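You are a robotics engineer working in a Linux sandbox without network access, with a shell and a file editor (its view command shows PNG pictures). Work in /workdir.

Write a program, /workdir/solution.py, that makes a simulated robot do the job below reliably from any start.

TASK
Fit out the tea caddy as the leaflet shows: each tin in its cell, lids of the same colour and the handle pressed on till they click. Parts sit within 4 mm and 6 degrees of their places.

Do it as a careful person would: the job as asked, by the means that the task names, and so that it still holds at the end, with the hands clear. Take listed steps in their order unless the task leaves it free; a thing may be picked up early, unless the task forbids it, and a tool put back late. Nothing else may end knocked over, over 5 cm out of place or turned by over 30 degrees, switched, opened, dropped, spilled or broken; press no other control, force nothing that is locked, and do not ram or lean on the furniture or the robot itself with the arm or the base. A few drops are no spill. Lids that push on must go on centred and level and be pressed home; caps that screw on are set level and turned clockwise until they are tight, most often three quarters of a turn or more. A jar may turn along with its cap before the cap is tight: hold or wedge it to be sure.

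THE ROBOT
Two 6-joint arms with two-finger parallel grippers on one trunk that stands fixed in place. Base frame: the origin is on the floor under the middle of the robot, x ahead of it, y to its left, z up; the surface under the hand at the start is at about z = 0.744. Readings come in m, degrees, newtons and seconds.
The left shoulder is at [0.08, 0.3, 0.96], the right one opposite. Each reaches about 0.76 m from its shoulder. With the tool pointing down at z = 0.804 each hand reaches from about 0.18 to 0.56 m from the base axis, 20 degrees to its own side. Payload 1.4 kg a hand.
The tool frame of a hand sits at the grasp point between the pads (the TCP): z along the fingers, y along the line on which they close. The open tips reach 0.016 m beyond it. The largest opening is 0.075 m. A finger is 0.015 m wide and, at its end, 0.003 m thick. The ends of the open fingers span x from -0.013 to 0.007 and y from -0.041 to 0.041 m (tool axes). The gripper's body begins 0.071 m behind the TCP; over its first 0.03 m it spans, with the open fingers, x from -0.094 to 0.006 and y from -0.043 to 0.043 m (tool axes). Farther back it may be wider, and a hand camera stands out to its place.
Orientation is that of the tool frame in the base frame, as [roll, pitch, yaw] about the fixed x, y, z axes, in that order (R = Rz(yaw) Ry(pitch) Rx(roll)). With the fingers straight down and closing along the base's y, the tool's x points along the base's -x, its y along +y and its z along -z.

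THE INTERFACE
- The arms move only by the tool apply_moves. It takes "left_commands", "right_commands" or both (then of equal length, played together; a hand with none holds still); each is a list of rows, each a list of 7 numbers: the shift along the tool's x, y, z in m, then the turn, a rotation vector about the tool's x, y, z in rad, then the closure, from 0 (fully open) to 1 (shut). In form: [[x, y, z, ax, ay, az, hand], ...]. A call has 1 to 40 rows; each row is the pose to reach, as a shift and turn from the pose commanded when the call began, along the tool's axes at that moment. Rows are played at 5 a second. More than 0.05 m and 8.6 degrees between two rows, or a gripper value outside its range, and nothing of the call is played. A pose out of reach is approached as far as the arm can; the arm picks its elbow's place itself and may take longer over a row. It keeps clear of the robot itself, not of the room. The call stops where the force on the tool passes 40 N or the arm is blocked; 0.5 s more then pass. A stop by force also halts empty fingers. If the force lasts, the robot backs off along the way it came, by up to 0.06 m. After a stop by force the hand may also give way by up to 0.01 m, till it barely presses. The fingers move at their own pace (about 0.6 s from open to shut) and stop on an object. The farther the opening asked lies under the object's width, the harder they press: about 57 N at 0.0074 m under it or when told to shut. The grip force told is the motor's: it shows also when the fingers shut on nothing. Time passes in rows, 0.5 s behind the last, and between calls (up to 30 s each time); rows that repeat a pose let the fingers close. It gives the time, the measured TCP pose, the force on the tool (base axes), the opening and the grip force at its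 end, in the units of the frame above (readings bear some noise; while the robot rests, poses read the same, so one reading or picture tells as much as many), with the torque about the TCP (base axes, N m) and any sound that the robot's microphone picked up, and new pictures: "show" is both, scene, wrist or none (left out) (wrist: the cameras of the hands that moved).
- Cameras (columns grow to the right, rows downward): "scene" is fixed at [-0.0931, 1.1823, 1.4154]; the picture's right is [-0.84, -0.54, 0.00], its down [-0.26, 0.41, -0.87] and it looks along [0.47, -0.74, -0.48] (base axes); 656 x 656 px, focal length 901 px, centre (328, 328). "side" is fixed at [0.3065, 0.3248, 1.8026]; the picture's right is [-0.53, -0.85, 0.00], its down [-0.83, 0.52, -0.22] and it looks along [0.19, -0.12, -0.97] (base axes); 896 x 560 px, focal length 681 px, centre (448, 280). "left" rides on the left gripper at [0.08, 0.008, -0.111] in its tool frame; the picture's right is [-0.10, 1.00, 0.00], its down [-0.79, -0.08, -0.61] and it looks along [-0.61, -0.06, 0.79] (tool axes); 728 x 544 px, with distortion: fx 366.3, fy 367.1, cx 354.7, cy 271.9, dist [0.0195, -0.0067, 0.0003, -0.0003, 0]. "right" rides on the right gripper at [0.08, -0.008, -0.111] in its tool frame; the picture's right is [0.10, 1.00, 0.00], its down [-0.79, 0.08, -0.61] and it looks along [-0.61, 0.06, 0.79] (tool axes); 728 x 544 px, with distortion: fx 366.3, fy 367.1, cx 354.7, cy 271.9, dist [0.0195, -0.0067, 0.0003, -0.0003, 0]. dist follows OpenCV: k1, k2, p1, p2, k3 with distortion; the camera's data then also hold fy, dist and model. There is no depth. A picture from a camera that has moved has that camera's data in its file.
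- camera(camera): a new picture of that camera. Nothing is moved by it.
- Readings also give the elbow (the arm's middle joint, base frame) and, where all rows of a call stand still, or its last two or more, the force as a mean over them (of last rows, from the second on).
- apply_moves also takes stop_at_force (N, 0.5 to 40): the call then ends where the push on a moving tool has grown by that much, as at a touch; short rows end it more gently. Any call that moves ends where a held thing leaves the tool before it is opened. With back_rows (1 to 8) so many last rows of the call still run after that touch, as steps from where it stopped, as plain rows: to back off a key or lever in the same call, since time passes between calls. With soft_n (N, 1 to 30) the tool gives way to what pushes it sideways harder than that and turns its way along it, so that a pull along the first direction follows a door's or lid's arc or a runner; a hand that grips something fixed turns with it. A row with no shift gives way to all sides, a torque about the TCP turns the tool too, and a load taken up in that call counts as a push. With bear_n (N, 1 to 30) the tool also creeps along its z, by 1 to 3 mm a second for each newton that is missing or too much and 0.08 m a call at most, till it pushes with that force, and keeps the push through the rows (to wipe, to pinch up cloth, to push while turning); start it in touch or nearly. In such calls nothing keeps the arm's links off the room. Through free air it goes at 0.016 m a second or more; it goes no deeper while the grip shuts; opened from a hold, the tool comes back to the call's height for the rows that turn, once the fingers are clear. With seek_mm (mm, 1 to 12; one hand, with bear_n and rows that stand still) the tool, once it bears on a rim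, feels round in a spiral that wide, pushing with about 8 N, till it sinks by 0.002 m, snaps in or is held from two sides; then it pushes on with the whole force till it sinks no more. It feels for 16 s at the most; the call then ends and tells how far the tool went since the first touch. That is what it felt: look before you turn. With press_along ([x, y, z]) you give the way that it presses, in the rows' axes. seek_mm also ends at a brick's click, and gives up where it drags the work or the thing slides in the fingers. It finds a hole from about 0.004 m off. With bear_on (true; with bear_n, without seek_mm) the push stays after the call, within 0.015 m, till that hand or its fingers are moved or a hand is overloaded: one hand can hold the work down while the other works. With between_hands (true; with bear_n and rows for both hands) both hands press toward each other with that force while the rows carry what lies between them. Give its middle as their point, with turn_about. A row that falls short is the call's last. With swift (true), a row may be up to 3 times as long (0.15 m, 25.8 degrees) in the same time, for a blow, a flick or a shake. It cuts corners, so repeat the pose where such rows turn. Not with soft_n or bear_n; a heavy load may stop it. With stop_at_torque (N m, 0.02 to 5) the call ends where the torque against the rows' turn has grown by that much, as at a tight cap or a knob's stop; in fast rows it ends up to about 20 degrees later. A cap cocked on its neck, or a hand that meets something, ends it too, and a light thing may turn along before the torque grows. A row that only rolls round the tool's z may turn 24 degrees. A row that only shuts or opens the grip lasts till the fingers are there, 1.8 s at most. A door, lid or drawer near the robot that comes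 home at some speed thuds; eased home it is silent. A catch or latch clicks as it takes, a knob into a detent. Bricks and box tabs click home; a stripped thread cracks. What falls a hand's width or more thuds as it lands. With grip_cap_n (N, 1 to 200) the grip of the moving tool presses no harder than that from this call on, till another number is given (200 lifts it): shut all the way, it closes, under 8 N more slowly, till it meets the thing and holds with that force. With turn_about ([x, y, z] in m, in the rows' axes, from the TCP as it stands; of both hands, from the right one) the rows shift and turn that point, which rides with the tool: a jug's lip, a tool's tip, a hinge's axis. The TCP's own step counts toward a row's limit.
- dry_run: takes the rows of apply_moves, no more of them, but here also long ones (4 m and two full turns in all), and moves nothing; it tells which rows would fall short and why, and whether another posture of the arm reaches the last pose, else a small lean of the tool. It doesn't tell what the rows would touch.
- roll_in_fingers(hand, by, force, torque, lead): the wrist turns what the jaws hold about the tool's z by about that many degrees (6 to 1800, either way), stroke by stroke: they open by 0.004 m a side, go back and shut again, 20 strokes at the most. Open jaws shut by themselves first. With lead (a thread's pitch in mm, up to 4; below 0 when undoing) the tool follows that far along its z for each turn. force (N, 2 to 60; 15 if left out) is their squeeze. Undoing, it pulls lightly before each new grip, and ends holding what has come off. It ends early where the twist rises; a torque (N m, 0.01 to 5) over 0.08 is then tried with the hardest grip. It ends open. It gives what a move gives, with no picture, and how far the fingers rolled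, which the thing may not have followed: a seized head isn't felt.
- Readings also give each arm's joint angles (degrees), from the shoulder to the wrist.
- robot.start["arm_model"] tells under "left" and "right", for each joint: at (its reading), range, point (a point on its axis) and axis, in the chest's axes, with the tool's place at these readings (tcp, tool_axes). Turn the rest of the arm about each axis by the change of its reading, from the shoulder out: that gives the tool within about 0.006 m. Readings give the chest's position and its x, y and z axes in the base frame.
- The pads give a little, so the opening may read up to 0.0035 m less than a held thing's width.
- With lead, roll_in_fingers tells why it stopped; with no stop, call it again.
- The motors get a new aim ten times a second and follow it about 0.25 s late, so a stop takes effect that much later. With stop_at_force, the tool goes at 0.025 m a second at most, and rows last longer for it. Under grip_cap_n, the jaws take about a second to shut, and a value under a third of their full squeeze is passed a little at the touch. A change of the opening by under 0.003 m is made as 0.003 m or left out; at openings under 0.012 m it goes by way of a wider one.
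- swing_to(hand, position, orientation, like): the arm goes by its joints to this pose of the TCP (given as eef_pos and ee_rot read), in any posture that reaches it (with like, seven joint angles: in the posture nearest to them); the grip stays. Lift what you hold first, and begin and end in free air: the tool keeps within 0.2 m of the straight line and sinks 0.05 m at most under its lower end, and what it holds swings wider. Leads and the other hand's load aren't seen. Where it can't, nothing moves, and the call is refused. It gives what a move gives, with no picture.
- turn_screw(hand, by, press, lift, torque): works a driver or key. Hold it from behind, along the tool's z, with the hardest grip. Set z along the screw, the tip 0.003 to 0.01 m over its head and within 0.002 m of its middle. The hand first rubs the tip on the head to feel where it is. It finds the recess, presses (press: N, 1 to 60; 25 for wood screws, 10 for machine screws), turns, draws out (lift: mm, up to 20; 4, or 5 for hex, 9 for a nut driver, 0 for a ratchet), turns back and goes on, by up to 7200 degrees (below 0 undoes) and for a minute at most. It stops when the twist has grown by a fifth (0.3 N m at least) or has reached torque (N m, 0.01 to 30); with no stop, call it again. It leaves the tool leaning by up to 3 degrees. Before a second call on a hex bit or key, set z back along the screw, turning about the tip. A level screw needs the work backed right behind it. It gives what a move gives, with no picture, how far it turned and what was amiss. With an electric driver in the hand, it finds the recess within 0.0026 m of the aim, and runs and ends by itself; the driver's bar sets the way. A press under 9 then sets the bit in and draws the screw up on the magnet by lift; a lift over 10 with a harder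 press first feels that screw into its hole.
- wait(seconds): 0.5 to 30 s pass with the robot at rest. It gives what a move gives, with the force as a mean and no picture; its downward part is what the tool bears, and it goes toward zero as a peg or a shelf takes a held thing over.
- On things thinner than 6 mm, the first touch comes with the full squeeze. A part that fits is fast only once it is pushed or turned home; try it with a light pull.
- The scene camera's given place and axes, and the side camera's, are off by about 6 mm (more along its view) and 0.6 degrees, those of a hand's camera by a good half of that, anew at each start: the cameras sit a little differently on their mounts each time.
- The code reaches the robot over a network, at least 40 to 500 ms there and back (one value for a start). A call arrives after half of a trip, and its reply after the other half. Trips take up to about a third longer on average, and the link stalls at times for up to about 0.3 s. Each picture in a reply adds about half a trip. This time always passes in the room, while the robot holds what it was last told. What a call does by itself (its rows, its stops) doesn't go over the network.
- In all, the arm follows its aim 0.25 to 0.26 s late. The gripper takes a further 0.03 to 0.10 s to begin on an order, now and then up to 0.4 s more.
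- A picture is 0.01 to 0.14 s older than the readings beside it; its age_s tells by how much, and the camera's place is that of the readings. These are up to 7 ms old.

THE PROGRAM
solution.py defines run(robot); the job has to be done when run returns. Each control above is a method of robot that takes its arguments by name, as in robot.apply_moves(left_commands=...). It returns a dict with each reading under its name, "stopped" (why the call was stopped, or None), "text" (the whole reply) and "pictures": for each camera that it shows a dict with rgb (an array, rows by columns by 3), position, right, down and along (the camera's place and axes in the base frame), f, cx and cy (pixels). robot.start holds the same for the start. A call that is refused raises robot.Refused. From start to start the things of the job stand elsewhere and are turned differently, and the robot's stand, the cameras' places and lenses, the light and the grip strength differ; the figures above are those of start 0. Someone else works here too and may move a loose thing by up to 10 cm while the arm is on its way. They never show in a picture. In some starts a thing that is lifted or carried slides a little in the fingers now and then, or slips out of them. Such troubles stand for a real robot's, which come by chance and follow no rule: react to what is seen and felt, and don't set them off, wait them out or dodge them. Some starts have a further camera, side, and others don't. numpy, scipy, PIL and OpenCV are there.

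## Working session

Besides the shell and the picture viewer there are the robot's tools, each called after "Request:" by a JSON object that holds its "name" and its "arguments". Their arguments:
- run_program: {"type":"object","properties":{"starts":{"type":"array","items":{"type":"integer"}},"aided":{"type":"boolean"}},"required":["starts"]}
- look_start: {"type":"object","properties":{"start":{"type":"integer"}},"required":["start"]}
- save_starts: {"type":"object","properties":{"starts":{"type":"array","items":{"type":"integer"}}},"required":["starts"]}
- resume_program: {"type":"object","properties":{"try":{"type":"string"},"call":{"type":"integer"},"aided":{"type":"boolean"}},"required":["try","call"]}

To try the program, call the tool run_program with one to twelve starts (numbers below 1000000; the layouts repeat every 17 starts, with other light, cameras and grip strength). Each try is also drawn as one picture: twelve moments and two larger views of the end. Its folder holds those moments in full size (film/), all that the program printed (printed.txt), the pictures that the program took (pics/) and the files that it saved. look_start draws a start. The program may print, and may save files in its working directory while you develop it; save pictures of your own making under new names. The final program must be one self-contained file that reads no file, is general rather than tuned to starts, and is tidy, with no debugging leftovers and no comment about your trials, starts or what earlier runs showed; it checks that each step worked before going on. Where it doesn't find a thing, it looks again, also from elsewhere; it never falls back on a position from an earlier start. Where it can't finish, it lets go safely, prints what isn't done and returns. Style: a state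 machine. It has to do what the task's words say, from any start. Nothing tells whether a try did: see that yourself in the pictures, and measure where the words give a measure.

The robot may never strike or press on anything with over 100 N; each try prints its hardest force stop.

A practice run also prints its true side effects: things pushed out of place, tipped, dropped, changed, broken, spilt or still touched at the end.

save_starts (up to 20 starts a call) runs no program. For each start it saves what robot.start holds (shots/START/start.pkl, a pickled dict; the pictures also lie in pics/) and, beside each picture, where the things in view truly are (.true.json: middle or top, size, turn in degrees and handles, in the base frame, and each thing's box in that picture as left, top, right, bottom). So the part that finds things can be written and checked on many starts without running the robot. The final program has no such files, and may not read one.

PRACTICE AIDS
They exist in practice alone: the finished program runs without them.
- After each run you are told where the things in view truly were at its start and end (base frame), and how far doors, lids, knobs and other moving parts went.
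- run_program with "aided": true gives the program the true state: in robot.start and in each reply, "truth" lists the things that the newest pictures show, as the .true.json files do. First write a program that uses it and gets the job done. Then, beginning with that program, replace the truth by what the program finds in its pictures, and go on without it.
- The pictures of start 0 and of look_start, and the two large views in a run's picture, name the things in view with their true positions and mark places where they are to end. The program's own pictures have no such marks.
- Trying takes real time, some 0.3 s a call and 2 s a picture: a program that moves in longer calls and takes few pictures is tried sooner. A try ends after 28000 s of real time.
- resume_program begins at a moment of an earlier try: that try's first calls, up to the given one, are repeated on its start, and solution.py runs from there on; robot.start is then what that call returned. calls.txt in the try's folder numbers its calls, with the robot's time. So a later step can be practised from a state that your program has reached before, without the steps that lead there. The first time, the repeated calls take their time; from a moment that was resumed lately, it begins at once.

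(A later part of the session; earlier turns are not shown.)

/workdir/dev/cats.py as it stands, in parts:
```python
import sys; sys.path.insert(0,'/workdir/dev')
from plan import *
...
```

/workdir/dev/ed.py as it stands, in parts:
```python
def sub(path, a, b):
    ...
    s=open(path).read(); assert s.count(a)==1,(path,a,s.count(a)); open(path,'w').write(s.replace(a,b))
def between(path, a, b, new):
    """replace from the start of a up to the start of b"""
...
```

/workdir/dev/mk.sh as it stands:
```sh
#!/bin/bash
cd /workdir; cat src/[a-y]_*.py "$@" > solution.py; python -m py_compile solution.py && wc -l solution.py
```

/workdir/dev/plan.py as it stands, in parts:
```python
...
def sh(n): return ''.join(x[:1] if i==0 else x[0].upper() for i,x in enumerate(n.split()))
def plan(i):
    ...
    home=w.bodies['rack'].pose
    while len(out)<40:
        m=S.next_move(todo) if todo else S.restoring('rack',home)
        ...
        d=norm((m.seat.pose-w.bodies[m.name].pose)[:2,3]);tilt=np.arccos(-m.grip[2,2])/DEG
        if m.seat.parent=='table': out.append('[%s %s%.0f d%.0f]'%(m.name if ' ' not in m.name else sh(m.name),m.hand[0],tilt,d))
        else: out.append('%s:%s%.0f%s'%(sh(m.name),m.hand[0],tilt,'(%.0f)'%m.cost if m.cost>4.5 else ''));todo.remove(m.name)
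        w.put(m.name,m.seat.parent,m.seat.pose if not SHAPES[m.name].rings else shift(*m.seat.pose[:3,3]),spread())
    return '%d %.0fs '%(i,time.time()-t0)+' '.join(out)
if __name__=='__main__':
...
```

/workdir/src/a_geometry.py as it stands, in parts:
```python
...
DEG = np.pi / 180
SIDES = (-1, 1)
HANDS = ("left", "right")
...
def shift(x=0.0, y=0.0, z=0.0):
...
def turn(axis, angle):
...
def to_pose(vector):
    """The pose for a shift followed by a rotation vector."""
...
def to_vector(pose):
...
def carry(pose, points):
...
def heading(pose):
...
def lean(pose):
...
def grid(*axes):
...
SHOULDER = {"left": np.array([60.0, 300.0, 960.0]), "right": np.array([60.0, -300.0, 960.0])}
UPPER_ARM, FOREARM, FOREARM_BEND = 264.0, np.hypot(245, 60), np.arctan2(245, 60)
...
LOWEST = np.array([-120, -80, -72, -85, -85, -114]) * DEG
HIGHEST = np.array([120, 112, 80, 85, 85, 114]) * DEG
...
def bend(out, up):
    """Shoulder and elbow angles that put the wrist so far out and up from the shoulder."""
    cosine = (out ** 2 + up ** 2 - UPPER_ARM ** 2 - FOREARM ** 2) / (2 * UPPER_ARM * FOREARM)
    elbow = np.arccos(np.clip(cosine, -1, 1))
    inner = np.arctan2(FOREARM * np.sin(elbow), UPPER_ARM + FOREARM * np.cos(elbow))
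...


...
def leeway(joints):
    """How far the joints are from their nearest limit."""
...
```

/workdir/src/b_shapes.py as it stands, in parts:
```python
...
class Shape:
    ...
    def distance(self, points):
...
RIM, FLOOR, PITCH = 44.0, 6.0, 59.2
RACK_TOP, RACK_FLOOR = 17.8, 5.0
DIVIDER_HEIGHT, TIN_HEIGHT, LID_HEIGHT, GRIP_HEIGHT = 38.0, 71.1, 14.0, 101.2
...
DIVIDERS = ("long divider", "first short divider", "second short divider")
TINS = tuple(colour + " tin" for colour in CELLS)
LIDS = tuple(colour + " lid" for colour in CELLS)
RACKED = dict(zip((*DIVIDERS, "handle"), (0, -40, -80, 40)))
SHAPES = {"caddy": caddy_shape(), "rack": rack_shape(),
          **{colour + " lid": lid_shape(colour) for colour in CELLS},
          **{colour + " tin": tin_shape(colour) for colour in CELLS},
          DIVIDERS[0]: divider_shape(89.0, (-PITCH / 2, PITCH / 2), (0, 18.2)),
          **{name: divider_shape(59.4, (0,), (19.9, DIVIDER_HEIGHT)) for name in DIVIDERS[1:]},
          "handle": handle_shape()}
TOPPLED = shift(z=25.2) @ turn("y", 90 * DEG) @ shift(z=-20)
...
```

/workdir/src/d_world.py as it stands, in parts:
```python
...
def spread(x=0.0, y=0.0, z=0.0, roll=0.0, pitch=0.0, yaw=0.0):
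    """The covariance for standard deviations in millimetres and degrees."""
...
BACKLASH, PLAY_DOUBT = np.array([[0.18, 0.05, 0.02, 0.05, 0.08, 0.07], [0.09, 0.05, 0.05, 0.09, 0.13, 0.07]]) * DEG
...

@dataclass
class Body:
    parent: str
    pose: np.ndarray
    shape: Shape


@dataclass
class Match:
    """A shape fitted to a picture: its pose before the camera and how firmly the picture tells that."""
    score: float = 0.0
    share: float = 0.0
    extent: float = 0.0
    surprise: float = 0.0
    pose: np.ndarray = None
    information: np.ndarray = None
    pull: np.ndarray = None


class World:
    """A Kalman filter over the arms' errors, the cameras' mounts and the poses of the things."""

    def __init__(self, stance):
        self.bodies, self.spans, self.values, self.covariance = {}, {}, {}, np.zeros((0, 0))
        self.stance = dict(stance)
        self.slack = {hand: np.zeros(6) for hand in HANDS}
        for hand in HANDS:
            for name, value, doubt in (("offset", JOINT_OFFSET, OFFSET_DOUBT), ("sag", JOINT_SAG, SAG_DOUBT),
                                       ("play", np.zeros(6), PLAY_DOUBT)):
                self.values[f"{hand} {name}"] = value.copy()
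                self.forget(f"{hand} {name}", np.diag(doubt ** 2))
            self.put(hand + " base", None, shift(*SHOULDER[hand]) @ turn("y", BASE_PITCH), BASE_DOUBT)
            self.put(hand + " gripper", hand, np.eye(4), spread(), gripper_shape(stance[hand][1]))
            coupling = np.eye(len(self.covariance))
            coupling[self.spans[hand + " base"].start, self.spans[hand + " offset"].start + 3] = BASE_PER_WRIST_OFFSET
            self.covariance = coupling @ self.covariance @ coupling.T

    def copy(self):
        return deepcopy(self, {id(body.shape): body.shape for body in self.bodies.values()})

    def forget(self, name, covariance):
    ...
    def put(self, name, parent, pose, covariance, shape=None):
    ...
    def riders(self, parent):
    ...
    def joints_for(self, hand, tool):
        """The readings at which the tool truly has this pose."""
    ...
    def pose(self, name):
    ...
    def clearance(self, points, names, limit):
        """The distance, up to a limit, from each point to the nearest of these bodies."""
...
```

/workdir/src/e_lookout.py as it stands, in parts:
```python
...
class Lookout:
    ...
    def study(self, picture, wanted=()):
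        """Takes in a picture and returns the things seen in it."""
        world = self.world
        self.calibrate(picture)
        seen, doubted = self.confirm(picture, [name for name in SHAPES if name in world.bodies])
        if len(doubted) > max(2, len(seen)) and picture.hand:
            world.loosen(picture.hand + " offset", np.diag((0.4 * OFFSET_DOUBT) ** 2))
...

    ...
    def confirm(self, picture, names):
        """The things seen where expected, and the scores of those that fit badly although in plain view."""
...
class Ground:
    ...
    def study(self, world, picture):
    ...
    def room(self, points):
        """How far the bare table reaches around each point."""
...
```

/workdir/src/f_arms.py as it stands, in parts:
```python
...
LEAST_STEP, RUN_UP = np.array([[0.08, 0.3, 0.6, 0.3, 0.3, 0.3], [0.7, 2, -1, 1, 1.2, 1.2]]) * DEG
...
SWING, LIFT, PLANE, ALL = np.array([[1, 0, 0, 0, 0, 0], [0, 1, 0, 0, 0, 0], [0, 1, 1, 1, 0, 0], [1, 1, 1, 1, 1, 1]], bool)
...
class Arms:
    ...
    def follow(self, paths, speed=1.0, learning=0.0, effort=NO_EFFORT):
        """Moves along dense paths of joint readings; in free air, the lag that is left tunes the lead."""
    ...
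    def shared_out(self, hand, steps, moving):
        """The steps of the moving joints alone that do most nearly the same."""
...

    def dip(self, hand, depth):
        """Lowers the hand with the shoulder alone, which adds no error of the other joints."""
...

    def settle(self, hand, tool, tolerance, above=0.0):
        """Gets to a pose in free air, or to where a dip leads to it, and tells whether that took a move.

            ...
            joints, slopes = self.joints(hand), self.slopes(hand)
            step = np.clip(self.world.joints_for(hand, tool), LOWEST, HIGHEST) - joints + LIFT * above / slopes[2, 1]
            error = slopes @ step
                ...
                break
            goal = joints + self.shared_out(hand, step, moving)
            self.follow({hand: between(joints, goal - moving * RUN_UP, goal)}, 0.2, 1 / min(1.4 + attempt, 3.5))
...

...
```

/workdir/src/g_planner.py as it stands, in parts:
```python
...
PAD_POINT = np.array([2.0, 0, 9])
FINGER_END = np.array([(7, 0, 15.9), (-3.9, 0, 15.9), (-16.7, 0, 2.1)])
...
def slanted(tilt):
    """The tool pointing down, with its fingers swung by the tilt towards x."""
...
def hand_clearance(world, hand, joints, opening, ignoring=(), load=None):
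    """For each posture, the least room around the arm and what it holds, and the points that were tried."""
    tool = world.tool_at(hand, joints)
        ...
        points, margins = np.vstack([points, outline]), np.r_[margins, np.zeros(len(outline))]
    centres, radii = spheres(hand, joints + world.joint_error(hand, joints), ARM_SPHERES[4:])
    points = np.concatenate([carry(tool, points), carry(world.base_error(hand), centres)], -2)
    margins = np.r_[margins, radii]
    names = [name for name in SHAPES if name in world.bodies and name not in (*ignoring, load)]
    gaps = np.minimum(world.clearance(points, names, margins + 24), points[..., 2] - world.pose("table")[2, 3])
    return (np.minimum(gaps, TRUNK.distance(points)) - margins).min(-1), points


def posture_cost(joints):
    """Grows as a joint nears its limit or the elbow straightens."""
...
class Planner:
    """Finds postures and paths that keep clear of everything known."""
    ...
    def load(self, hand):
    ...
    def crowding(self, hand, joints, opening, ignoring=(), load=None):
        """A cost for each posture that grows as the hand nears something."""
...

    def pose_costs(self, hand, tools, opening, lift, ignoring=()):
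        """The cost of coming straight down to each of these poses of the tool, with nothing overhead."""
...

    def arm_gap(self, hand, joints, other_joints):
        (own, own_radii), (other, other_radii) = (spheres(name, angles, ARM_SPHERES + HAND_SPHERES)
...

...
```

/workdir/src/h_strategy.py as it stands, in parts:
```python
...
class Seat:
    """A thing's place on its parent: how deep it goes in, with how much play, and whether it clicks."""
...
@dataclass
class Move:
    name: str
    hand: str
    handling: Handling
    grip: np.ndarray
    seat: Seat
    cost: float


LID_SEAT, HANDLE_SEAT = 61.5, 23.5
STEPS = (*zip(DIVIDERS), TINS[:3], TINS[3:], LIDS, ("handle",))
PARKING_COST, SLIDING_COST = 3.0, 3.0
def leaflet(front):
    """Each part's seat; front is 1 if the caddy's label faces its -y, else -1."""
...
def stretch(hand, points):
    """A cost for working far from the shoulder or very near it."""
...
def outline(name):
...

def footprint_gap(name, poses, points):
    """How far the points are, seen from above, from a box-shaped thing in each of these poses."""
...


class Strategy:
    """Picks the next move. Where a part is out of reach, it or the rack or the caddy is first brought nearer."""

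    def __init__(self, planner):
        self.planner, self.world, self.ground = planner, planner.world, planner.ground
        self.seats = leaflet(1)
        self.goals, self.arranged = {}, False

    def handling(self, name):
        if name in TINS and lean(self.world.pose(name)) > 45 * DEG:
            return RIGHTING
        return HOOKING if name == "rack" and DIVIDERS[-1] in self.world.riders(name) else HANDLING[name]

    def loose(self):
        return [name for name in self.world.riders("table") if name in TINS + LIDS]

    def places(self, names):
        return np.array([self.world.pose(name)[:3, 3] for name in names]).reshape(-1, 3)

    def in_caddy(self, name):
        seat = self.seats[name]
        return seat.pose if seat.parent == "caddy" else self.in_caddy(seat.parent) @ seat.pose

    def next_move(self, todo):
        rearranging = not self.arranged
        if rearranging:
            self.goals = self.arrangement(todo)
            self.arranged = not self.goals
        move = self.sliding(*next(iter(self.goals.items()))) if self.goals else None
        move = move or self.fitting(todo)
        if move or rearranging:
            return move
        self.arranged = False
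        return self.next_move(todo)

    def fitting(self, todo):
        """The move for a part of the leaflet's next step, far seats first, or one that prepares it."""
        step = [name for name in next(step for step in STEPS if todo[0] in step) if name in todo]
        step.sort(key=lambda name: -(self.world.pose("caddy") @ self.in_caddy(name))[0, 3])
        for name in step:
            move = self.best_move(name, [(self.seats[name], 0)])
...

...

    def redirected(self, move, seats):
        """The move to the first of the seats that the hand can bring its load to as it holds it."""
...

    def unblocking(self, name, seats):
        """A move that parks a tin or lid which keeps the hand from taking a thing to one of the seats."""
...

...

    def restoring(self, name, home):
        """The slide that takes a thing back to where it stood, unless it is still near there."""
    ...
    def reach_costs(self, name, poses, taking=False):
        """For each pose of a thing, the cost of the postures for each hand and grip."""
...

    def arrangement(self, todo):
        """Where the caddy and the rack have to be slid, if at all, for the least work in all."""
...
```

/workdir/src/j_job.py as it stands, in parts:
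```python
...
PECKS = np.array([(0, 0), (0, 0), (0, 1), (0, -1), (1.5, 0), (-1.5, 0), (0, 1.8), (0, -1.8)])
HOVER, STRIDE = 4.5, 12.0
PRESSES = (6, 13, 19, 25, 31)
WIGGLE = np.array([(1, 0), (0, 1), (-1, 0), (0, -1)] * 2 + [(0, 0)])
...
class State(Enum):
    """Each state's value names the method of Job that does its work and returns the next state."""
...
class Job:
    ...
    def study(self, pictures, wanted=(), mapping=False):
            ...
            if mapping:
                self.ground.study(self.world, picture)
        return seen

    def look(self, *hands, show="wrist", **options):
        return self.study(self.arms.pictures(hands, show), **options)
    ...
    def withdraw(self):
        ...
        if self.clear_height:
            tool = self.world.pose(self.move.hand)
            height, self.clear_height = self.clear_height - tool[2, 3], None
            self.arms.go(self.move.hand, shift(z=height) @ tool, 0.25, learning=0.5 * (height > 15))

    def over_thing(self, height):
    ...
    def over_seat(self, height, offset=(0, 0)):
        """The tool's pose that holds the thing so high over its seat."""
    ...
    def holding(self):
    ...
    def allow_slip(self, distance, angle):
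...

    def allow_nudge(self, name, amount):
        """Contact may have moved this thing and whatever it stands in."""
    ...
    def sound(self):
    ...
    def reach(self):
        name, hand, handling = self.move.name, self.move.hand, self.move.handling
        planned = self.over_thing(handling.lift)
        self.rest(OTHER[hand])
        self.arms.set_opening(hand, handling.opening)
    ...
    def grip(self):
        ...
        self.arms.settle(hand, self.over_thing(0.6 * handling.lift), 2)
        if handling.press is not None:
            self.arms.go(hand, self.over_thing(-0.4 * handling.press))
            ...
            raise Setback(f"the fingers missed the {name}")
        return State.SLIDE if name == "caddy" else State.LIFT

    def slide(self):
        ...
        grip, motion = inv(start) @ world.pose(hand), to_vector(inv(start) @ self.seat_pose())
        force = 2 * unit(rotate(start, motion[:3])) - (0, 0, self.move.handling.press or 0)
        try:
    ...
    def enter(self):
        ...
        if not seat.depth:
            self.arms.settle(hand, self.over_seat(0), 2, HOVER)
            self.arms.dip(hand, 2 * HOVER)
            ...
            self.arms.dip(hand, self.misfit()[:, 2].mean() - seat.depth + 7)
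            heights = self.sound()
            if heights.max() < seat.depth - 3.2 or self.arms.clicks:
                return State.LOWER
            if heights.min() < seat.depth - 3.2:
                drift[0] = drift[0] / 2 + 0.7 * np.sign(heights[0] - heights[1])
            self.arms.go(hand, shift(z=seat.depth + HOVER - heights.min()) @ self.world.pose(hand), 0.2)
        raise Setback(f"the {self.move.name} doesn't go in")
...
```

View /workdir/v/a.png

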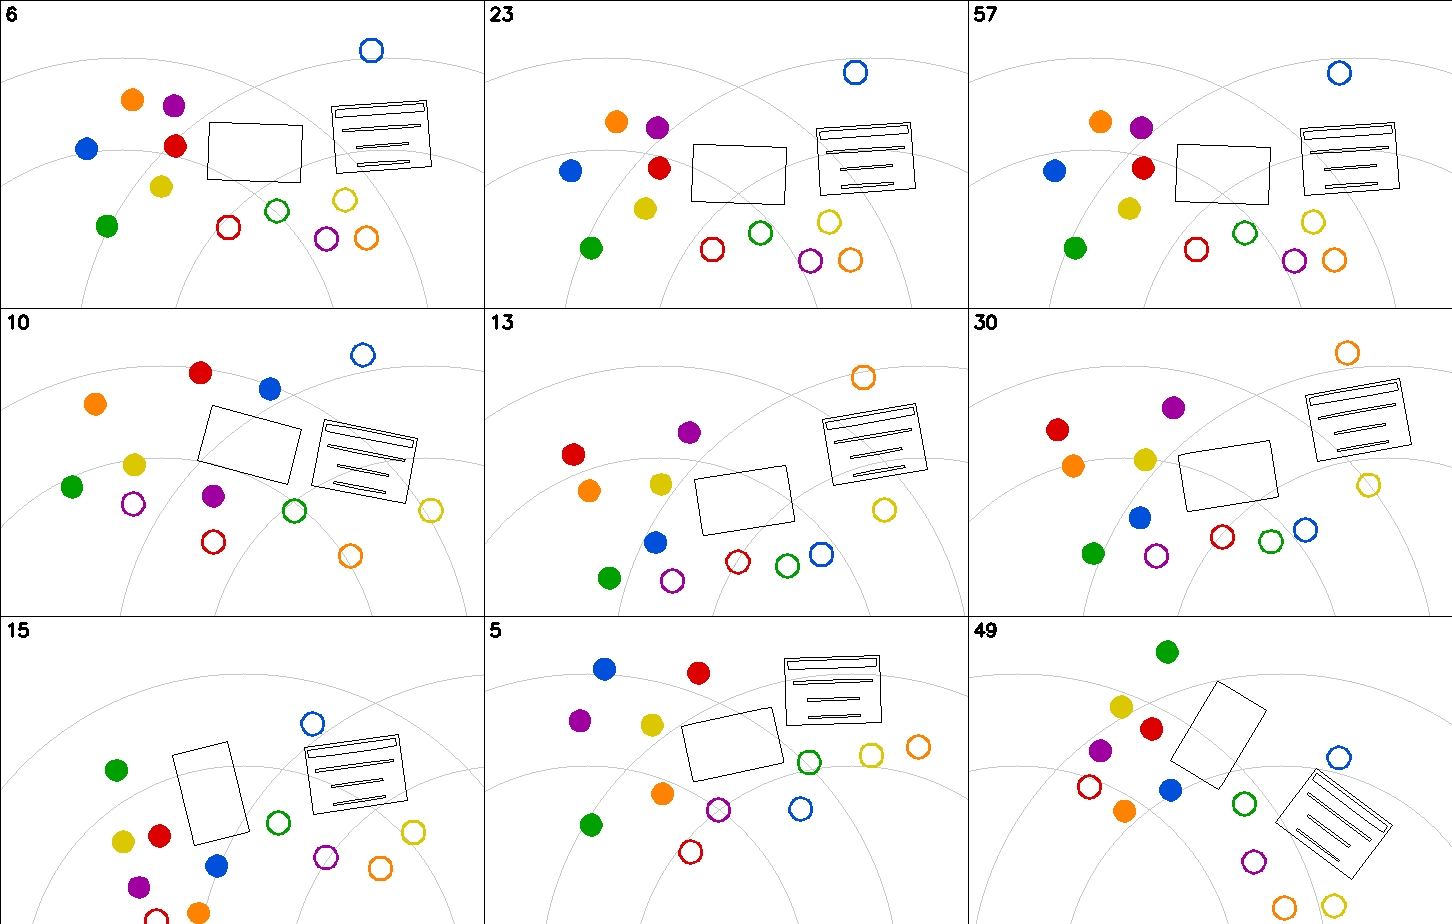

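```bash
cd /workdir && export OMP_NUM_THREADS=1; rm -rf src_old2; cp -r src src_old2; cat > /tmp/e3.py <<'E'
import sys; sys.path.insert(0,'/workdir/dev')
from ed import *
sub(A,'''    """Shoulder and elbow angles that put the wrist so far out and up from the shoulder."""''','''    """Shoulder and elbow angles that put the wrist so far out and up from the shoulder, or as far as it gets."""''')
sub(A,'elbow = np.arccos(np.clip(cosine, -1, 1))','elbow = np.arccos(np.clip(cosine, -1, np.cos(LOWEST[2] + FOREARM_BEND)))')
sub(G,'ARM_SPHERES[4:]','ARM_SPHERES[2:]')
sub(G,'''and the points that were tried."""''','''and the lowest points that were tried."""''')
sub(G,'''TRUNK.distance(points)) - margins).min(-1), points''','''TRUNK.distance(points)) - margins).min(-1), points - np.outer(margins, (0, 0, 1))''')
between(H,'@dataclass\nclass Handling:','@dataclass\nclass Seat:','''@dataclass
class Handling:
    """How a kind of thing is taken. The fingers close along the y of each of its sites, unless they only press."""
    width: float
    opening: float
    parting: float
    tilts: range
    offsets: tuple
    heights: tuple
    spins: int
    lift: float
    sites: tuple = (np.eye(4),)
    rolls: tuple = (0,)
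    dodge: tuple = (0, 0)
    squeeze: float = 0.0
    slides: bool = False
    press: float = 0.0

    @cached_property
    def choices(self):
        return grid(range(len(self.sites)), self.tilts, self.offsets, self.heights, self.rolls).T

    @cached_property
    def turns(self):
        return turn("z", np.arange(self.spins) * 2 * np.pi / self.spins)

    @cached_property
    def grips(self):
        """The tool's poses on the thing, by turn and choice."""
        site, tilt, offset, height, roll = self.choices
        tools = slanted(tilt * DEG) @ turn("z", roll * DEG) @ shift(*-PAD_POINT)
        ends = np.vstack([FINGER_END + (0, side * (self.opening / 2 + 3), 0) for side in SIDES])
        tools = shift(offset, 0, height - carry(tools, ends)[..., 2].min(1)) @ tools
        return self.turns[:, None] @ np.array(self.sites)[site.astype(int)] @ tools

    @cached_property
    def takes(self):
        """The grips as they are made: in the rack, the hand shifts and leans away from what stands behind."""
        return shift(y=-self.dodge[0]) @ turn("x", self.dodge[1] * DEG) @ self.grips

    @cached_property
    def costs(self):
        _, tilt, offset, height, _ = self.choices
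        return (tilt / 40) ** 2 + (offset / (np.abs(offset).max() + 1)) ** 2 / 2 + (height - min(self.heights)) / 15


ACROSS = turn("z", 90 * DEG)
WALLS = tuple(turn("z", k * 90 * DEG) @ shift(y=middle) for k, middle in enumerate((60.7, 95.7) * 2))
HANDLING = {
    DIVIDERS[0]: Handling(5, 24, 13, range(-30, 51, 5), (-60, -48, -12, 0, 12, 48, 60), (22,), 2, 52, dodge=(3.5, 6)),
    **dict.fromkeys(DIVIDERS[1:], Handling(5, 22, 13, range(-30, 51, 5), (-34, -27, -20, 20, 27, 34), (23,), 2, 52,
                                           dodge=(0, 3))),
    **dict.fromkeys(TINS, Handling(50, 72, 55, range(-16, 69, 6), (0,), (46, 52), 36, 54, squeeze=46)),
    **dict.fromkeys(LIDS, Handling(51, 72, 56, range(-16, 55, 5), (0,), (3,), 36, 28)),
    "handle": Handling(18, 40, 36, range(-30, 51, 5), (-30, -15, 0, 15, 30), (GRIP_HEIGHT - 12,), 2, 34, dodge=(-2, 3)),
    "caddy": Handling(19, 40, 26, range(-20, 61, 10), (-30, 0, 30), (24,), 1, 35, WALLS, slides=True),
    "rack": Handling(0, 70, 70, range(-5, 56, 5), (0,), (RACK_TOP + 2,), 1, 35, (shift(y=-62) @ ACROSS,),
                     slides=True, press=10)}
HOOKING = replace(HANDLING["rack"], tilts=range(10, 51, 5), offsets=(-8, -4, 0), heights=(30,), press=0)
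RIGHTING = replace(HANDLING[TINS[0]], opening=68, tilts=range(-130, 131, 10), heights=(30, 40))
NIPPING = replace(HANDLING[TINS[0]], tilts=range(50, 73, 2), offsets=(-8, -4, 0), heights=(49, 52, 55), lift=24, squeeze=43)
DRAGGING = Handling(0, 14, 14, range(50, 76, 5), (-15, -10, -5, 0), (LID_HEIGHT + 2,), 36, 25, rolls=(-90, 90),
                    slides=True, press=4)


''')
sub(H,'def footprint_gap(','''def feet(name, poses):
    """Points near the table along the middle of a thing in these poses."""
    length, width = SHAPES[name].high[:2]
    return carry(poses, grid(np.linspace(-1, 1, 5) * (length - width), [0], [5]))


def footprint_gap(''')
between(H,'class Strategy:','    def redirected(','''class Strategy:
    """Picks the next move. Where a part is out of reach, it or the rack or the caddy is first brought nearer."""

    def __init__(self, planner):
        self.planner, self.world, self.ground = planner, planner.world, planner.ground
        self.seats, self.todo = leaflet(1), []
        self.goals, self.arranged, self.failures = {}, False, []

    def handling(self, name):
        if name in TINS and lean(self.world.pose(name)) > 45 * DEG:
            return RIGHTING
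        if name in RACKED and name in self.loose():
            return replace(HANDLING[name], dodge=(0, 0))
        return HOOKING if name == "rack" and DIVIDERS[-1] in self.world.riders(name) else HANDLING[name]

    def loose(self):
        return [name for name in self.world.riders("table") if name in self.seats]

    def in_caddy(self, name):
        seat = self.seats[name]
        return seat.pose if seat.parent == "caddy" else self.in_caddy(seat.parent) @ seat.pose

    def next_move(self, todo):
        self.todo = todo
        move = None if self.arranged else self.rearranging()
        self.arranged = not move
        return move or self.fitting() or self.rearranging()

    def fitting(self):
        """The move for a part of the leaflet's next step, far seats first, or one that prepares it."""
        step = [name for name in next(step for step in STEPS if self.todo[0] in step) if name in self.todo]
        step.sort(key=lambda name: -(self.world.pose("caddy") @ self.in_caddy(name))[0, 3])
        for name in step:
            move = self.best_move(name, [(self.seats[name], 0)])
            if move:
                return next(filter(None, map(self.fetching, self.walled_in(move))), move)
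        for name in step:
            move = self.unblocking(name, [(self.seats[name], 0)]) or (name in self.loose() and self.fetching(name))
            if move:
                return move
        return None

    def best_move(self, name, seats, handling=None, ignoring=()):
        """The cheapest way to take a thing to one of the seats, each of which comes with a cost."""
        world, handling, moves = self.world, handling or self.handling(name), []
        start, carried = world.pose(name), (name, *world.riders(name), *ignoring)
        dodged = set(world.riders("rack")) - {name} if name in world.riders("rack") else ()
        for hand in HANDS:
            taking = self.planner.pose_costs(hand, start @ handling.takes, handling.opening, handling.lift, (*dodged, *ignoring))
            for failure in self.failures:
                if (failure.name, failure.hand) == (name, hand):
                    taking += np.abs(handling.takes - failure.grip)[..., :3, :3].max((2, 3)) < 0.3
            usable = np.isfinite(taking).any(0)
            taking, takes, grips = (taking + handling.costs)[:, usable], handling.takes[:, usable], handling.grips[:, usable]
            for seat, extra in seats:
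                if taking.min(initial=np.inf) + extra >= min([move.cost for move in moves], default=np.inf):
                    break
                goal = world.pose(seat.parent) @ seat.pose
                giving = self.planner.pose_costs(hand, goal @ grips, handling.parting, handling.lift, carried)
                if handling.slides:
                    halfway = start @ to_pose(to_vector(inv(start) @ goal) / 2) @ grips
                    costs = taking + np.maximum(giving, self.planner.pose_costs(hand, halfway, handling.parting, 0, carried))
                else:
                    costs = taking + giving.min(0)
                spin, choice = np.unravel_index(costs.argmin(), costs.shape)
                if np.isfinite(costs.min()):
                    turned = seat.pose @ handling.turns[0 if handling.slides else giving[:, choice].argmin()]
                    moves.append(Move(name, hand, handling, takes[spin, choice], replace(seat, pose=turned), costs.min() + extra))
        return min(moves, key=lambda move: move.cost, default=None)

''')
between(H,'    def unblocking(','    def restoring(','''    def unblocking(self, name, seats, handling=None):
        """A move that clears away something which keeps the hand from taking a thing to one of the seats."""
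        world = self.world
        others = [other for other in self.loose() if other != name]
        if name in self.loose() and not self.goals:
            others += ["rack", *world.riders("rack"), "caddy"]
        move = self.best_move(name, seats, handling, others)
        if move is None:
            return None
        for other in others[::-1]:
            rest = [each for each in others if each != other]
            easier = self.swept(move, other)[0] > 3 and move or self.best_move(name, seats, handling, rest)
            move, others = (easier, rest) if easier else (move, others)
        for other in others:
            points = self.swept(move, other)[1]
            aside = self.best_move(other, self.spots(other, keep_off=points)) if other in (*TINS, *LIDS, "handle") \\
                else self.rearranging(points)
            if aside:
                return aside
        return None

    def swept(self, move, other):
        """How near the arm comes to another thing at both ends of a move, and the points that it passes."""
        ends = np.array([self.world.pose(move.name) @ move.grip, self.world.pose(move.seat.parent) @ move.seat.pose @ move.hold])
        joints = np.vstack(self.planner.descent(move.hand, ends, move.handling.lift))
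        gaps, points = hand_clearance(self.world, move.hand, joints, move.handling.opening, set(SHAPES) - {other})
        return gaps.min(), points[:2].reshape(-1, 3)

    def moving(self, name, seats, handling=None):
        return self.best_move(name, seats, handling) or self.unblocking(name, seats, handling)

    def walled_in(self, move):
        """The far things that no hand could get at any more after this move."""
        trial = self.world.copy()
        trial.put(move.name, move.seat.parent, move.seat.pose, spread())

        def within_reach(world, name):
            movable = {*self.loose(), "rack", *world.riders("rack")} - {name, move.name}
            return any(np.isfinite(Planner(world, self.ground).pose_costs(
                hand, world.pose(name) @ handling.grips, handling.opening, handling.lift, movable)).any()
                for handling, hand in product((HANDLING[name], NIPPING if name in TINS else DRAGGING), HANDS))

        return [name for name in self.loose() if name != move.name
                and min(stretch(hand, self.world.pose(name)[:3, 3]) for hand in HANDS) > 1
                and not within_reach(trial, name) and within_reach(self.world, name)]

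    def fetching(self, name):
        """A move that brings a thing nearer; a toppled tin is stood up, or laid down so that it can be."""
        if self.handling(name) is RIGHTING:
            spots, beds = self.spots(name), []
            for (spot, cost), hand in product(spots, HANDS):
                way = (SHOULDER[hand] - spot.pose[:3, 3])[:2]
                bed = shift(*spot.pose[:3, 3]) @ turn("z", np.arctan2(way[1], way[0])) @ shift(-15) @ TOPPLED
                beds += [(Seat("table", bed), cost)] * bool(norm(way) < 400)
            return self.moving(name, spots) or self.moving(name, beds)
        spots = self.spots(name, nearer=True)
        if name in LIDS:
            return self.moving(name, spots) or self.moving(name, self.spots(name, nearer=True, dragged=True), DRAGGING)
        return self.moving(name, spots) or name in TINS and self.moving(name, spots, NIPPING)

    def spots(self, name, nearer=False, dragged=False, keep_off=()):
        """Free places on the table for a tin, a lid or the handle, the best first."""
        world, here, table = self.world, self.world.pose(name), self.world.pose("table")
        poses = table @ shift(*self.ground.cells.T) @ turn("z", heading(here))
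        poses = poses[self.ground.room(feet(name, poses)).min(1) > SHAPES[name].high[1] + 9]
        places, points = np.vstack([here[:3, 3], poses[:, :3, 3]]), feet(name, poses)
        if dragged:
            points += np.linspace(0, 0.8, 5)[:, None] * (feet(name, here) - points)
        cell = (self.goals.get("caddy", world.pose("caddy")) @ self.in_caddy(name))[:3, 3]
        at_present, *onward = np.min([stretch(hand, places) + stretch(hand, cell) for hand in HANDS], 0)
        gaps = world.clearance(points, [other for other in world.riders("table") if other != name], 80).ravel()
        for thing, goal in self.goals.items():
            gaps = np.minimum(gaps, self.sweep_gap(thing, goal, points.reshape(-1, 3)) - 8)
        if len(keep_off):
            gaps = np.minimum(gaps, KDTree(keep_off[:, :2]).query(points[..., :2])[0].ravel() - 25)
        gaps, ways = gaps.reshape(-1, 5).min(1), norm(places[1:] - places[0], axis=1)
        costs = onward + ways / 300 + 3 * np.exp((38 - gaps) / 8)
        costs[(gaps < 38) | (nearer & (onward > at_present - 0.2)) | (dragged & (ways > 130))] = np.inf
        spots = []
        while len(spots) < 20 and np.isfinite(costs.min(initial=np.inf)):
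            best = poses[costs.argmin()]
            spots.append((Seat("table", inv(table) @ best, play=SHAPES[name].high[1] / 6), costs.min()))
            costs[norm(places[1:] - best[:3, 3], axis=1) < 35] = np.inf
        return spots

    def sweep_gap(self, name, goals, points):
        start = self.world.pose(name)
        motion = to_vector(inv(start) @ goals)
        return np.min([footprint_gap(name, start @ to_pose(share * motion), points) for share in (0.25, 0.5, 0.75, 1)], 0)

    def in_the_way(self, name, goals, other):
        """Whether a slide to each goal would come too near a loose thing."""
        points = feet(other, self.world.pose(other))
        margin = np.minimum(footprint_gap(name, self.world.pose(name), points) - 2, 33)
        return (self.sweep_gap(name, goals, points) < margin).any(-1)

    def rearranging(self, keep_off=np.zeros((0, 3))):
        """The next move towards the best of the arrangements that can be begun."""
        move = None
        for goals in islice(self.arrangements(keep_off), 8):
            self.goals, (name, goal) = goals, next(iter(goals.items()))
            blockers = [other for other in self.loose() if self.in_the_way(name, goal, other)]
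            if blockers:
                move = next(filter(None, (self.moving(other, self.spots(other)) for other in blockers)), None)
            else:
                move = self.moving(name, [(Seat("table", inv(self.world.pose("table")) @ goal), 0)])
            if move:
                break
        self.goals = {}
        return move

''')
between(H,'    def arrangement(',None,'''    def arrangements(self, keep_off):
        """Places for the caddy and the rack that are off the low points and save work in all, the best first."""
        caddy, rack = self.world.pose("caddy"), self.world.pose("rack")
        x, y, yaw = grid(range(-220, 41, 20), range(-160, 161, 20), (-24, -12, 0, 12, 24)).T
        caddies, rack_rim = shift(x, y) @ caddy @ turn("z", yaw * DEG), carry(rack, outline("rack"))
        margin = min(footprint_gap("caddy", caddy, rack_rim).min() - 1, 12)
        caddies, caddy_costs = self.slides("caddy", caddies[self.sweep_gap("caddy", caddies, rack_rim).min(1) > margin])
        racks, rack_costs = self.slides("rack", rack @ shift(y=-np.arange(20, 300, 10)))
        low = keep_off[keep_off[:, 2] < caddy[2, 3] + RIM + 4]
        caddy_costs[(footprint_gap("caddy", caddies, low) < 10).any(1)] = np.inf
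        rack_costs[(footprint_gap("rack", racks, low) < 10).any(1)] = np.inf
        gaps = footprint_gap("caddy", caddies[:, None], carry(racks, outline("rack"))).min(-1)
        costs = np.where(np.minimum.accumulate(gaps, 1) > margin, caddy_costs[:, None] + rack_costs, np.inf)
        for name in self.todo:
            seats = caddies @ self.in_caddy(name)
            if name in self.world.riders("rack"):
                taking = self.reach_costs(name, racks @ self.world.bodies[name].pose, taking=True)
                costs += np.minimum((self.reach_costs(name, seats)[:, None] + taking).min(-1), 40)
            elif name in self.loose():
                giving = np.array([stretch(hand, seats[:, None, :3, 3]) for hand in HANDS])
                taking = np.array([stretch(hand, self.world.pose(name)[None, None, :3, 3]) for hand in HANDS])
                parked = giving.min(0) + PARKING_COST
                blocked = self.in_the_way("caddy", caddies, name)[:, None] | self.in_the_way("rack", racks, name)
                costs += np.where(blocked, parked, np.minimum((giving + taking).min(0) - taking.min(), parked))
        while costs.min() < costs[0, 0]:
            best = np.unravel_index(costs.argmin(), costs.shape)
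            yield {name: poses[k] for name, poses, k in zip(("caddy", "rack"), (caddies, racks), best) if k}
            if best[0]:
                costs[1:][norm(caddies[1:, :3, 3] - caddies[best[0], :3, 3], axis=1) < 30] = np.inf
            else:
                costs[0, best[1]:] = np.inf
''')
sub(H,'''    grip: np.ndarray
    seat: Seat
    cost: float
''','''    grip: np.ndarray
    hold: np.ndarray
    seat: Seat
    cost: float
''')
sub(H,'''class Move:
''','''class Move:
    """The grip is the tool's pose on the thing as it is taken, the hold its pose over the seat."""
''')
sub(H,'''moves.append(Move(name, hand, handling, takes[spin, choice], replace(seat, pose=turned), costs.min() + extra))''','''moves.append(Move(name, hand, handling, takes[spin, choice], grips[spin * handling.slides, choice],
                                      replace(seat, pose=turned), costs.min() + extra))''')
between(G,'    def pose_costs(','    def arm_gap(','''    def descent(self, hand, tools, lift):
        """Postures on the way down to these poses of the tool, the last first."""
        low, middle, high = (self.world.joints_for(hand, shift(z=height) @ tools) for height in (0, lift / 2, lift))
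        return low, high, middle, high - 3 * DEG * LIFT, high - 6 * DEG * LIFT

    def pose_costs(self, hand, tools, opening, lift, ignoring=()):
        """The cost of coming down to each of these poses of the tool."""
        postures = self.descent(hand, tools, lift)
        costs = np.maximum(posture_cost(postures[0]), posture_cost(postures[1]))
        for joints in postures:
            alive = np.isfinite(costs)
            if alive.any():
                cost = posture_cost(joints[alive]) + self.crowding(hand, joints[alive], opening, ignoring)
                costs[alive] = np.maximum(costs[alive], cost)
        return costs

''')
E
python /tmp/e3.py; head -30 src/a_geometry.py
```

```text
"""Fit out a tea caddy: dividers, six tins, their lids and the handle.

The hand cameras find the things and, by fitting their edges, calibrate the arms as the work goes
on. A planner picks hands and grips on a height map of the table, and a state machine carries out
and checks each step. Lengths are in millimetres, angles in radians, poses are 4 x 4 matrices.
"""
from contextlib import suppress
from copy import deepcopy
from dataclasses import dataclass, replace
from enum import Enum
from functools import cached_property
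from itertools import product

import cv2
import numpy as np
from numpy.linalg import inv, norm, solve
from scipy.spatial import ConvexHull
from scipy.spatial.transform import Rotation

DEG = np.pi / 180
SIDES = (-1, 1)
HANDS = ("left", "right")
FIXED_CAMERAS = ("side", "scene")
OTHER = {"left": "right", "right": "left"}
RANDOM = np.random.default_rng(0)


# ---------------------------------------------------------------- geometry

def shift(x=0.0, y=0.0, z=0.0):
```

```bash
cd /workdir && export OMP_NUM_THREADS=1; cat > /tmp/e4.py <<'E'
import sys; sys.path.insert(0,'/workdir/dev')
from ed import *
sub(A,'from itertools import product','from itertools import islice, product')
sub(A,'import ConvexHull','import ConvexHull, KDTree')
sub(H,'(offset / (np.abs(offset).max() + 1)) ** 2 / 2','np.abs(offset) / 28')
sub(H,'''HOOKING = replace(HANDLING["rack"], tilts=range(10, 51, 5), offsets=(-8, -4, 0), heights=(30,), press=0)''','''HOOKING = Handling(0, 70, 70, range(10, 51, 5), (-4, 0, 4), (30,), 1, 35, (shift(y=-66) @ ACROSS,), slides=True)''')
# arms
between(F,'    def go(','    def dip(','''    def joints_for(self, hand, tools):
        joints = self.world.joints_for(hand, tools)
        if leeway(joints).min() < min(-2.5 * DEG, leeway(self.joints(hand)) - DEG):
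            raise OutOfReach("a joint is at its limit")
        return joints

    def go(self, hand, tool, speed=0.3, **options):
        """Goes straight to a pose. A joint whose step would be lost in its friction stands still."""
        start, joints = self.world.pose(hand), self.joints(hand)
        motion = to_vector(inv(start) @ tool)
        shares = np.linspace(0, 1, 2 + int(norm(motion[:3]) / 6))[:, None]
        path = self.joints_for(hand, start @ to_pose(shares * motion))
        steps = self.shared_out(hand, path - path[0], np.abs(path - path[0]).max(0) > LEAST_STEP)
        self.follow({hand: joints + steps + shares * self.lost_motion(hand, steps[-1] - steps[-2])}, speed, **options)

    def lost_motion(self, hand, step):
        """How far the readings turn, on such a step, before the joints follow."""
        return (step != 0) * self.world.slack[hand] + np.sign(step) * BACKLASH

    def rise(self, hand, height):
        try:
            self.go(hand, shift(z=height) @ self.world.pose(hand), 0.25, learning=0.5 * (height > 15))
        except OutOfReach:
            self.dip(hand, -height)

''')
sub(F,'np.clip(self.world.joints_for(hand, tool), LOWEST, HIGHEST) - joints','self.joints_for(hand, tool) - joints')
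sub(F,'goal = joints + self.shared_out(hand, step, moving)','goal = joints + self.shared_out(hand, step, moving) + self.lost_motion(hand, moving * RUN_UP)')
sub(F,'''def between(''','''class OutOfReach(Setback):
    pass


def between(''')
# lookout: held things last
sub(E,'''        """Takes in a picture and returns the things seen in it."""''','''        """Takes in a picture and returns the things seen in it, but for those in the hands."""''')
sub(E,'''[name for name in SHAPES if name in world.bodies])
        if len(doubted)''','''[name for name in SHAPES if name in world.bodies
                                               and world.bodies[name].parent not in HANDS])
        if len(doubted)''')
sub(J,'''                self.ground.study(self.world, picture)
''','''                self.ground.study(self.world, picture)
        for picture, hand in product(pictures, HANDS):
            seen.update(self.lookout.confirm(picture, self.world.riders(hand))[0])
''')
sub(J,'''            tool = self.world.pose(self.move.hand)
            height, self.clear_height = self.clear_height - tool[2, 3], None
            self.arms.go(self.move.hand, shift(z=height) @ tool, 0.25, learning=0.5 * (height > 15))
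''','''            height, self.clear_height = self.clear_height - self.world.pose(self.move.hand)[2, 3], None
            self.arms.rise(self.move.hand, height)
''')
sub(J,'if handling.press is not None:','if not handling.width:')
sub(J,'return State.SLIDE if name == "caddy" else State.LIFT','return State.SLIDE if handling.slides else State.LIFT')
sub(J,'self.move.handling.press or 0','self.move.handling.press')
sub(J,'self.arms.settle(hand, self.over_seat(0), 2, HOVER)','self.arms.settle(hand, self.over_seat(0), seat.play / 2.5, HOVER)')
sub(J,'''            heights = self.sound()
''','''            heights = self.sound()
            if -3.2 < heights.max() - seat.depth < -0.6:
                self.bear(3, 1.5)
                heights = self.sound()
''')
sub(J,'self.arms.go(hand, shift(z=seat.depth + HOVER - heights.min()) @ self.world.pose(hand), 0.2)','self.arms.rise(hand, seat.depth + HOVER - min(heights.min(), seat.depth))')
sub(J,'''        name, hand, handling = self.move.name, self.move.hand, self.move.handling
        if self.planner.load(hand) and self.holding():''','''        name, hand, handling = self.move.name, self.move.hand, self.move.handling
        self.strategy.failures.append(self.move)
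        if self.planner.load(hand) and self.holding():''')
sub('dev/plan.py',"out.append('[%s %s%.0f d%.0f]'%(m.name if ' ' not in m.name else sh(m.name),","out.append('[%s %s%.0f d%.0f]'%(m.name if ' ' not in m.name else sh(m.name)+'~'*m.handling.slides+'^'*(m.handling is NIPPING),")
sub('dev/plan.py',"else: out.append('%s:%s%.0f%s'%(sh(m.name),m.hand[0],tilt,'(%.0f)'%m.cost if m.cost>4.5 else ''))","else: out.append('%s:%s%.0f(%.0f)'%(sh(m.name),m.hand[0],tilt,m.cost) if m.cost>5 else '.')")
sub('dev/plan.py',"' '.join(out)","' '.join(out).replace(' .','.')")
sub('dev/plan.py',"len(out)<40","len(out)<45")
E
python /tmp/e4.py; dev/mk.sh dev/tail.py; time python dev/plan.py 6 23 10 13 30 15 5 14 2 18
```

```text
2206 solution.py
6 36s [gL l1 d216] [caddy r20 d102] [yL r1 d166] [rack r20 d80].............. [bL~ r50 d120] [bL~ r50 d20].. [rack r10 d80]
23 27s [caddy r10 d40] [rack r10 d20].............. [rack r10 d30] bL:r49(5). [rack r0 d50]
10 32s [gL r1 d114] [pT l2 d102] [caddy l30 d122].............. [handle r20 d367] [bL~ r55 d129]..
13 48s [caddy l0 d57] [yL r1 d115] [rack r20 d100].............. [oL~ r50 d14] [oL~ r50 d54] [oL~ r50 d71] [handle r3 d282] oL:r44(6). [rack r10 d100]
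30 31s [caddy l10 d57] [yL r1 d157] [rack r20 d150].............. [oL~ r55 d130] [oL~ r50 d63] oL:r44(6). [rack r20 d150]
15 14s .............. [handle l45 d391]..
5 52s [pL l1 d193] [caddy r50 d161] [bL r1 d120] [gL r24 d123] [yL r6 d236] [rack r35 d240]..... [rT^ l68 d237]........... [rack r40 d240]
14 68s [bT l26 d89] [bL l29 d259] [pT l4 d140] [pT l32 d321] [rL l1 d205] [gT l26 d460] [caddy l50 d251]............. oL:r49(6)..
2 35s [oT l10 d139] [caddy r40 d152] [bL r1 d245] [oL r24 d212] [yL r24 d69] [rack r45 d220]................ [rack r50 d220]
18 23s [gL r1 d106] [caddy l40 d80]..... FAIL-gT..........
real	3m9.975s
user	5m42.632s
sys	0m18.796s
```

```bash
cd /workdir && export OMP_NUM_THREADS=1; cat > /tmp/e5.py <<'E'
import sys; sys.path.insert(0,'/workdir/dev')
from ed import *
sub(J,'''            if -3.2 < heights.max() - seat.depth < -0.6:
                self.bear(3, 1.5)
                heights = self.sound()
            if heights.max() < seat.depth - 3.2 or self.arms.clicks:
                return State.LOWER
            if heights.min() < seat.depth - 3.2:
                drift[0] = drift[0] / 2 + 0.7 * np.sign(heights[0] - heights[1])
''','''            for force, sunk in NUDGES:
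                if sunk < seat.depth - heights.max() < ENTERED:
                    self.bear(force, 1.5)
                    heights = self.sound()
            if heights.max() < seat.depth - ENTERED or self.arms.clicks:
                return State.LOWER
            if heights.min() < seat.depth - ENTERED:
                drift[0] = drift[0] / 2 + 0.7 * np.sign(heights[0] - heights[1])
            if heights.min() > seat.depth + 2 * seat.play:
                self.hangs_lower(heights.min() - seat.depth)
''')
sub(J,'HOVER, STRIDE = 4.5, 12.0\n','HOVER, ENTERED, STRIDE = 4.5, 3.2, 12.0\nNUDGES = ((3, 0.6), (6, 1.6))\n')
sub(J,'''    def allow_nudge(''','''    def hangs_lower(self, amount):
        """An early touch tells that the thing hangs lower in the fingers than it seemed."""
        body = self.world.bodies[self.move.name]
        body.pose = body.pose @ shift(z=-min(amount, 4))
        self.allow_slip(2, 2.5)

    def allow_nudge(''')
sub('dev/tail.py','> 1200','> 1000')
E
python /tmp/e5.py; dev/mk.sh dev/tail.py; (timeout 500 python dev/fake.py 15 | tail -3) & (timeout 500 python dev/fake.py 10 | tail -3); wait
```

```text
2216 solution.py
                ~~~~~~~~~~~~~~~~~~~~^^^^^^^^^^^^^^^^^^^^^^^^^^^^^^^^^^
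  File "/workdir/solution.py", line 844, in confirm
    body, match, slack = self.world.bodies[name], self.world.match(pic
    seen.update(self.lookout.confirm(picture, self.world.riders(hand))[0])
                ~~~~~~~~~~~~~~~~~~~~^^^^^^^^^^^^^^^^^^^^^^^^^^^^^^^^^^
  File "/workdir/solution.py", lin
```

```bash
cd /workdir && export OMP_NUM_THREADS=1; cat dev/fake.py
```

```text
"""kinematic stand-in for the robot, perception stubbed with the saved truth"""
import sys; sys.path.insert(0,'/workdir/dev')
import util,numpy as np
G={};exec(compile(open('/workdir/solution.py').read(),'/workdir/solution.py','exec'),G);globals().update(G)
class Fake:
    class Refused(Exception): pass
    def __init__(s,i):
        s.i=i;s.start=util.start(i);s.T={h:read_tool(s.start,h) for h in HANDS};s.w={h:75. for h in HANDS};s.t=0;s.calls=0;s.q={h:read_joints(s.start,h) for h in HANDS}
    def reply(s):
        r=dict(stopped=None,text='',time_s=s.t,pictures=s.start['pictures'])
        for h in HANDS:
            q=s.q[h];T=forward(h,q);a=q/DEG*([-1,1,1,1,-1,-1] if h=='left' else 1)+[0,0,90,0,90,0]
            r.update({h+'_eef_pos':T[:3,3]/1e3,h+'_ee_rot':Rotation.from_matrix(T[:3,:3]).as_euler('xyz',degrees=True),h+'_joint angles':np.insert(a,2,0),h+'_width':s.w[h]/1e3,h+'_contact_force':[0,0,0],h+'_grasp_force':30})
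        return r
    def swing_to(s,**k): return s.reply()
    def apply_moves(s,**k):
        s.calls+=1
        for h in HANDS:
            R=k.get(h+'_commands')
            if R:
                R=np.array(R);assert len(R)<=40;V=to_pose(np.vstack([np.zeros(6),R[:,:6]*[1e3,1e3,1e3,1,1,1]]));d=to_vector(inv(V[:-1])@V[1:])
                assert norm(d[:,:3],axis=1).max()<50 and norm(d[:,3:],axis=1).max()<8.6*DEG,d
                for c in inverse(h,s.T[h]@V[1:]):
                    F=FRICTION+FRICTION_PER_LEVER*abs(World.levers(h,s.q[h]));s.q[h]=np.clip(s.q[h],c-F,c+F)
                s.T[h]=s.T[h]@V[-1];s.w[h]=75*(1-R[-1,6]) or G['_J'][0].move.handling.width;n=len(R)
        s.t+=n*.2+.8;return s.reply()
def fill(w,L,i):
    th=util.things(i);z=np.mean([t['foot_top_z'][0] for t in th if ' tin' in t['name']])*1e3
    w.put('table',None,shift(z=z),spread())
    for t in th:
        n={'tea caddy':'caddy','long divider':'rack'}.get(t['name']) or (t['name'].split()[0]+(' lid' if 'lid' in t['name'] else ' tin'))
        if n in ON_TABLE: L.place(w,n,shift(*np.array(t['centre'][:2])*1e3)@turn('z',t['yaw']*DEG*(n in('caddy','rack'))),spread())
    for n in w.bodies:
        if n in SHAPES: L.sightings[n]=5
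    L.label_votes=5
def stub(i):
    def study(L,p,wanted=()):
        w=L.world
        if 'caddy' not in w.bodies: fill(w,L,i)
        if p.hand and p.camera not in w.bodies: w.put(p.camera,p.hand,inv(forward(p.hand,w.stance[p.hand][0]))@p.told_pose,spread())
        return [n for n in SHAPES if n in w.bodies]
    Lookout.study=study
    def push(a,*k): a.clicks+=1
    Arms.push=push
    def gs(g,w,p):
        import os,pickle
        f='/workdir/maps/%d.pkl'%i
        if os.path.exists(f): g.views,g.votes=pickle.load(open(f,'rb'))
        else: g.views+=1;g.votes+=1
    Ground.study=gs
if __name__=='__main__':
    import os;os.chdir('/tmp');i=int(sys.argv[1]);stub(i);G['run'](Fake(i));T=G['_TXT'];G['_bi'].print('\n'.join(T) if len(sys.argv)>2 else '\n'.join(l for l in T if ('MOVE' in l and ('table' in l or float(l.split('cost ')[1].split()[0])>6)) or 'Trace' in l or 'PRINT' in l)[:1100])
```

```bash
cd /workdir && export OMP_NUM_THREADS=1; sed -i 's/    Lookout.study=study/    Lookout.study=study;Lookout.confirm=lambda L,p,n:(n,{})/' dev/fake.py; (timeout 500 python dev/fake.py 15 | tail -5) & (timeout 500 python dev/fake.py 10 | tail -7); wait
```

```text
The caddy is fitted out. | moves 18 setbacks 0
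[295 654] == MOVE handle left -> table cost 2.7 tilt 45 from [600.  53.] to [390.  10.]
[348 786] PRINT The caddy is fitted out.
The caddy is fitted out. | moves 22 setbacks 0
[8 15] == MOVE green lid right -> table cost 4.1 tilt 1 from [439.  -3.] to [320.  10.]
[23 53] == MOVE purple tin left -> table cost 0.5 tilt 2 from [472. 182.] to [420. 270.]
[37 93] == MOVE caddy left -> table cost 0.7 tilt 30 from [589.  99.] to [469.  79.]
[344 786] == MOVE handle right -> table cost 2.4 tilt 20 from [ 609. -174.] to [ 280. -150.]
[360 833] == MOVE blue lid right -> table cost 8.4 tilt 55 from [ 793. -158.] to [ 680. -220.]
[415 971] PRINT The caddy is fitted out.
```

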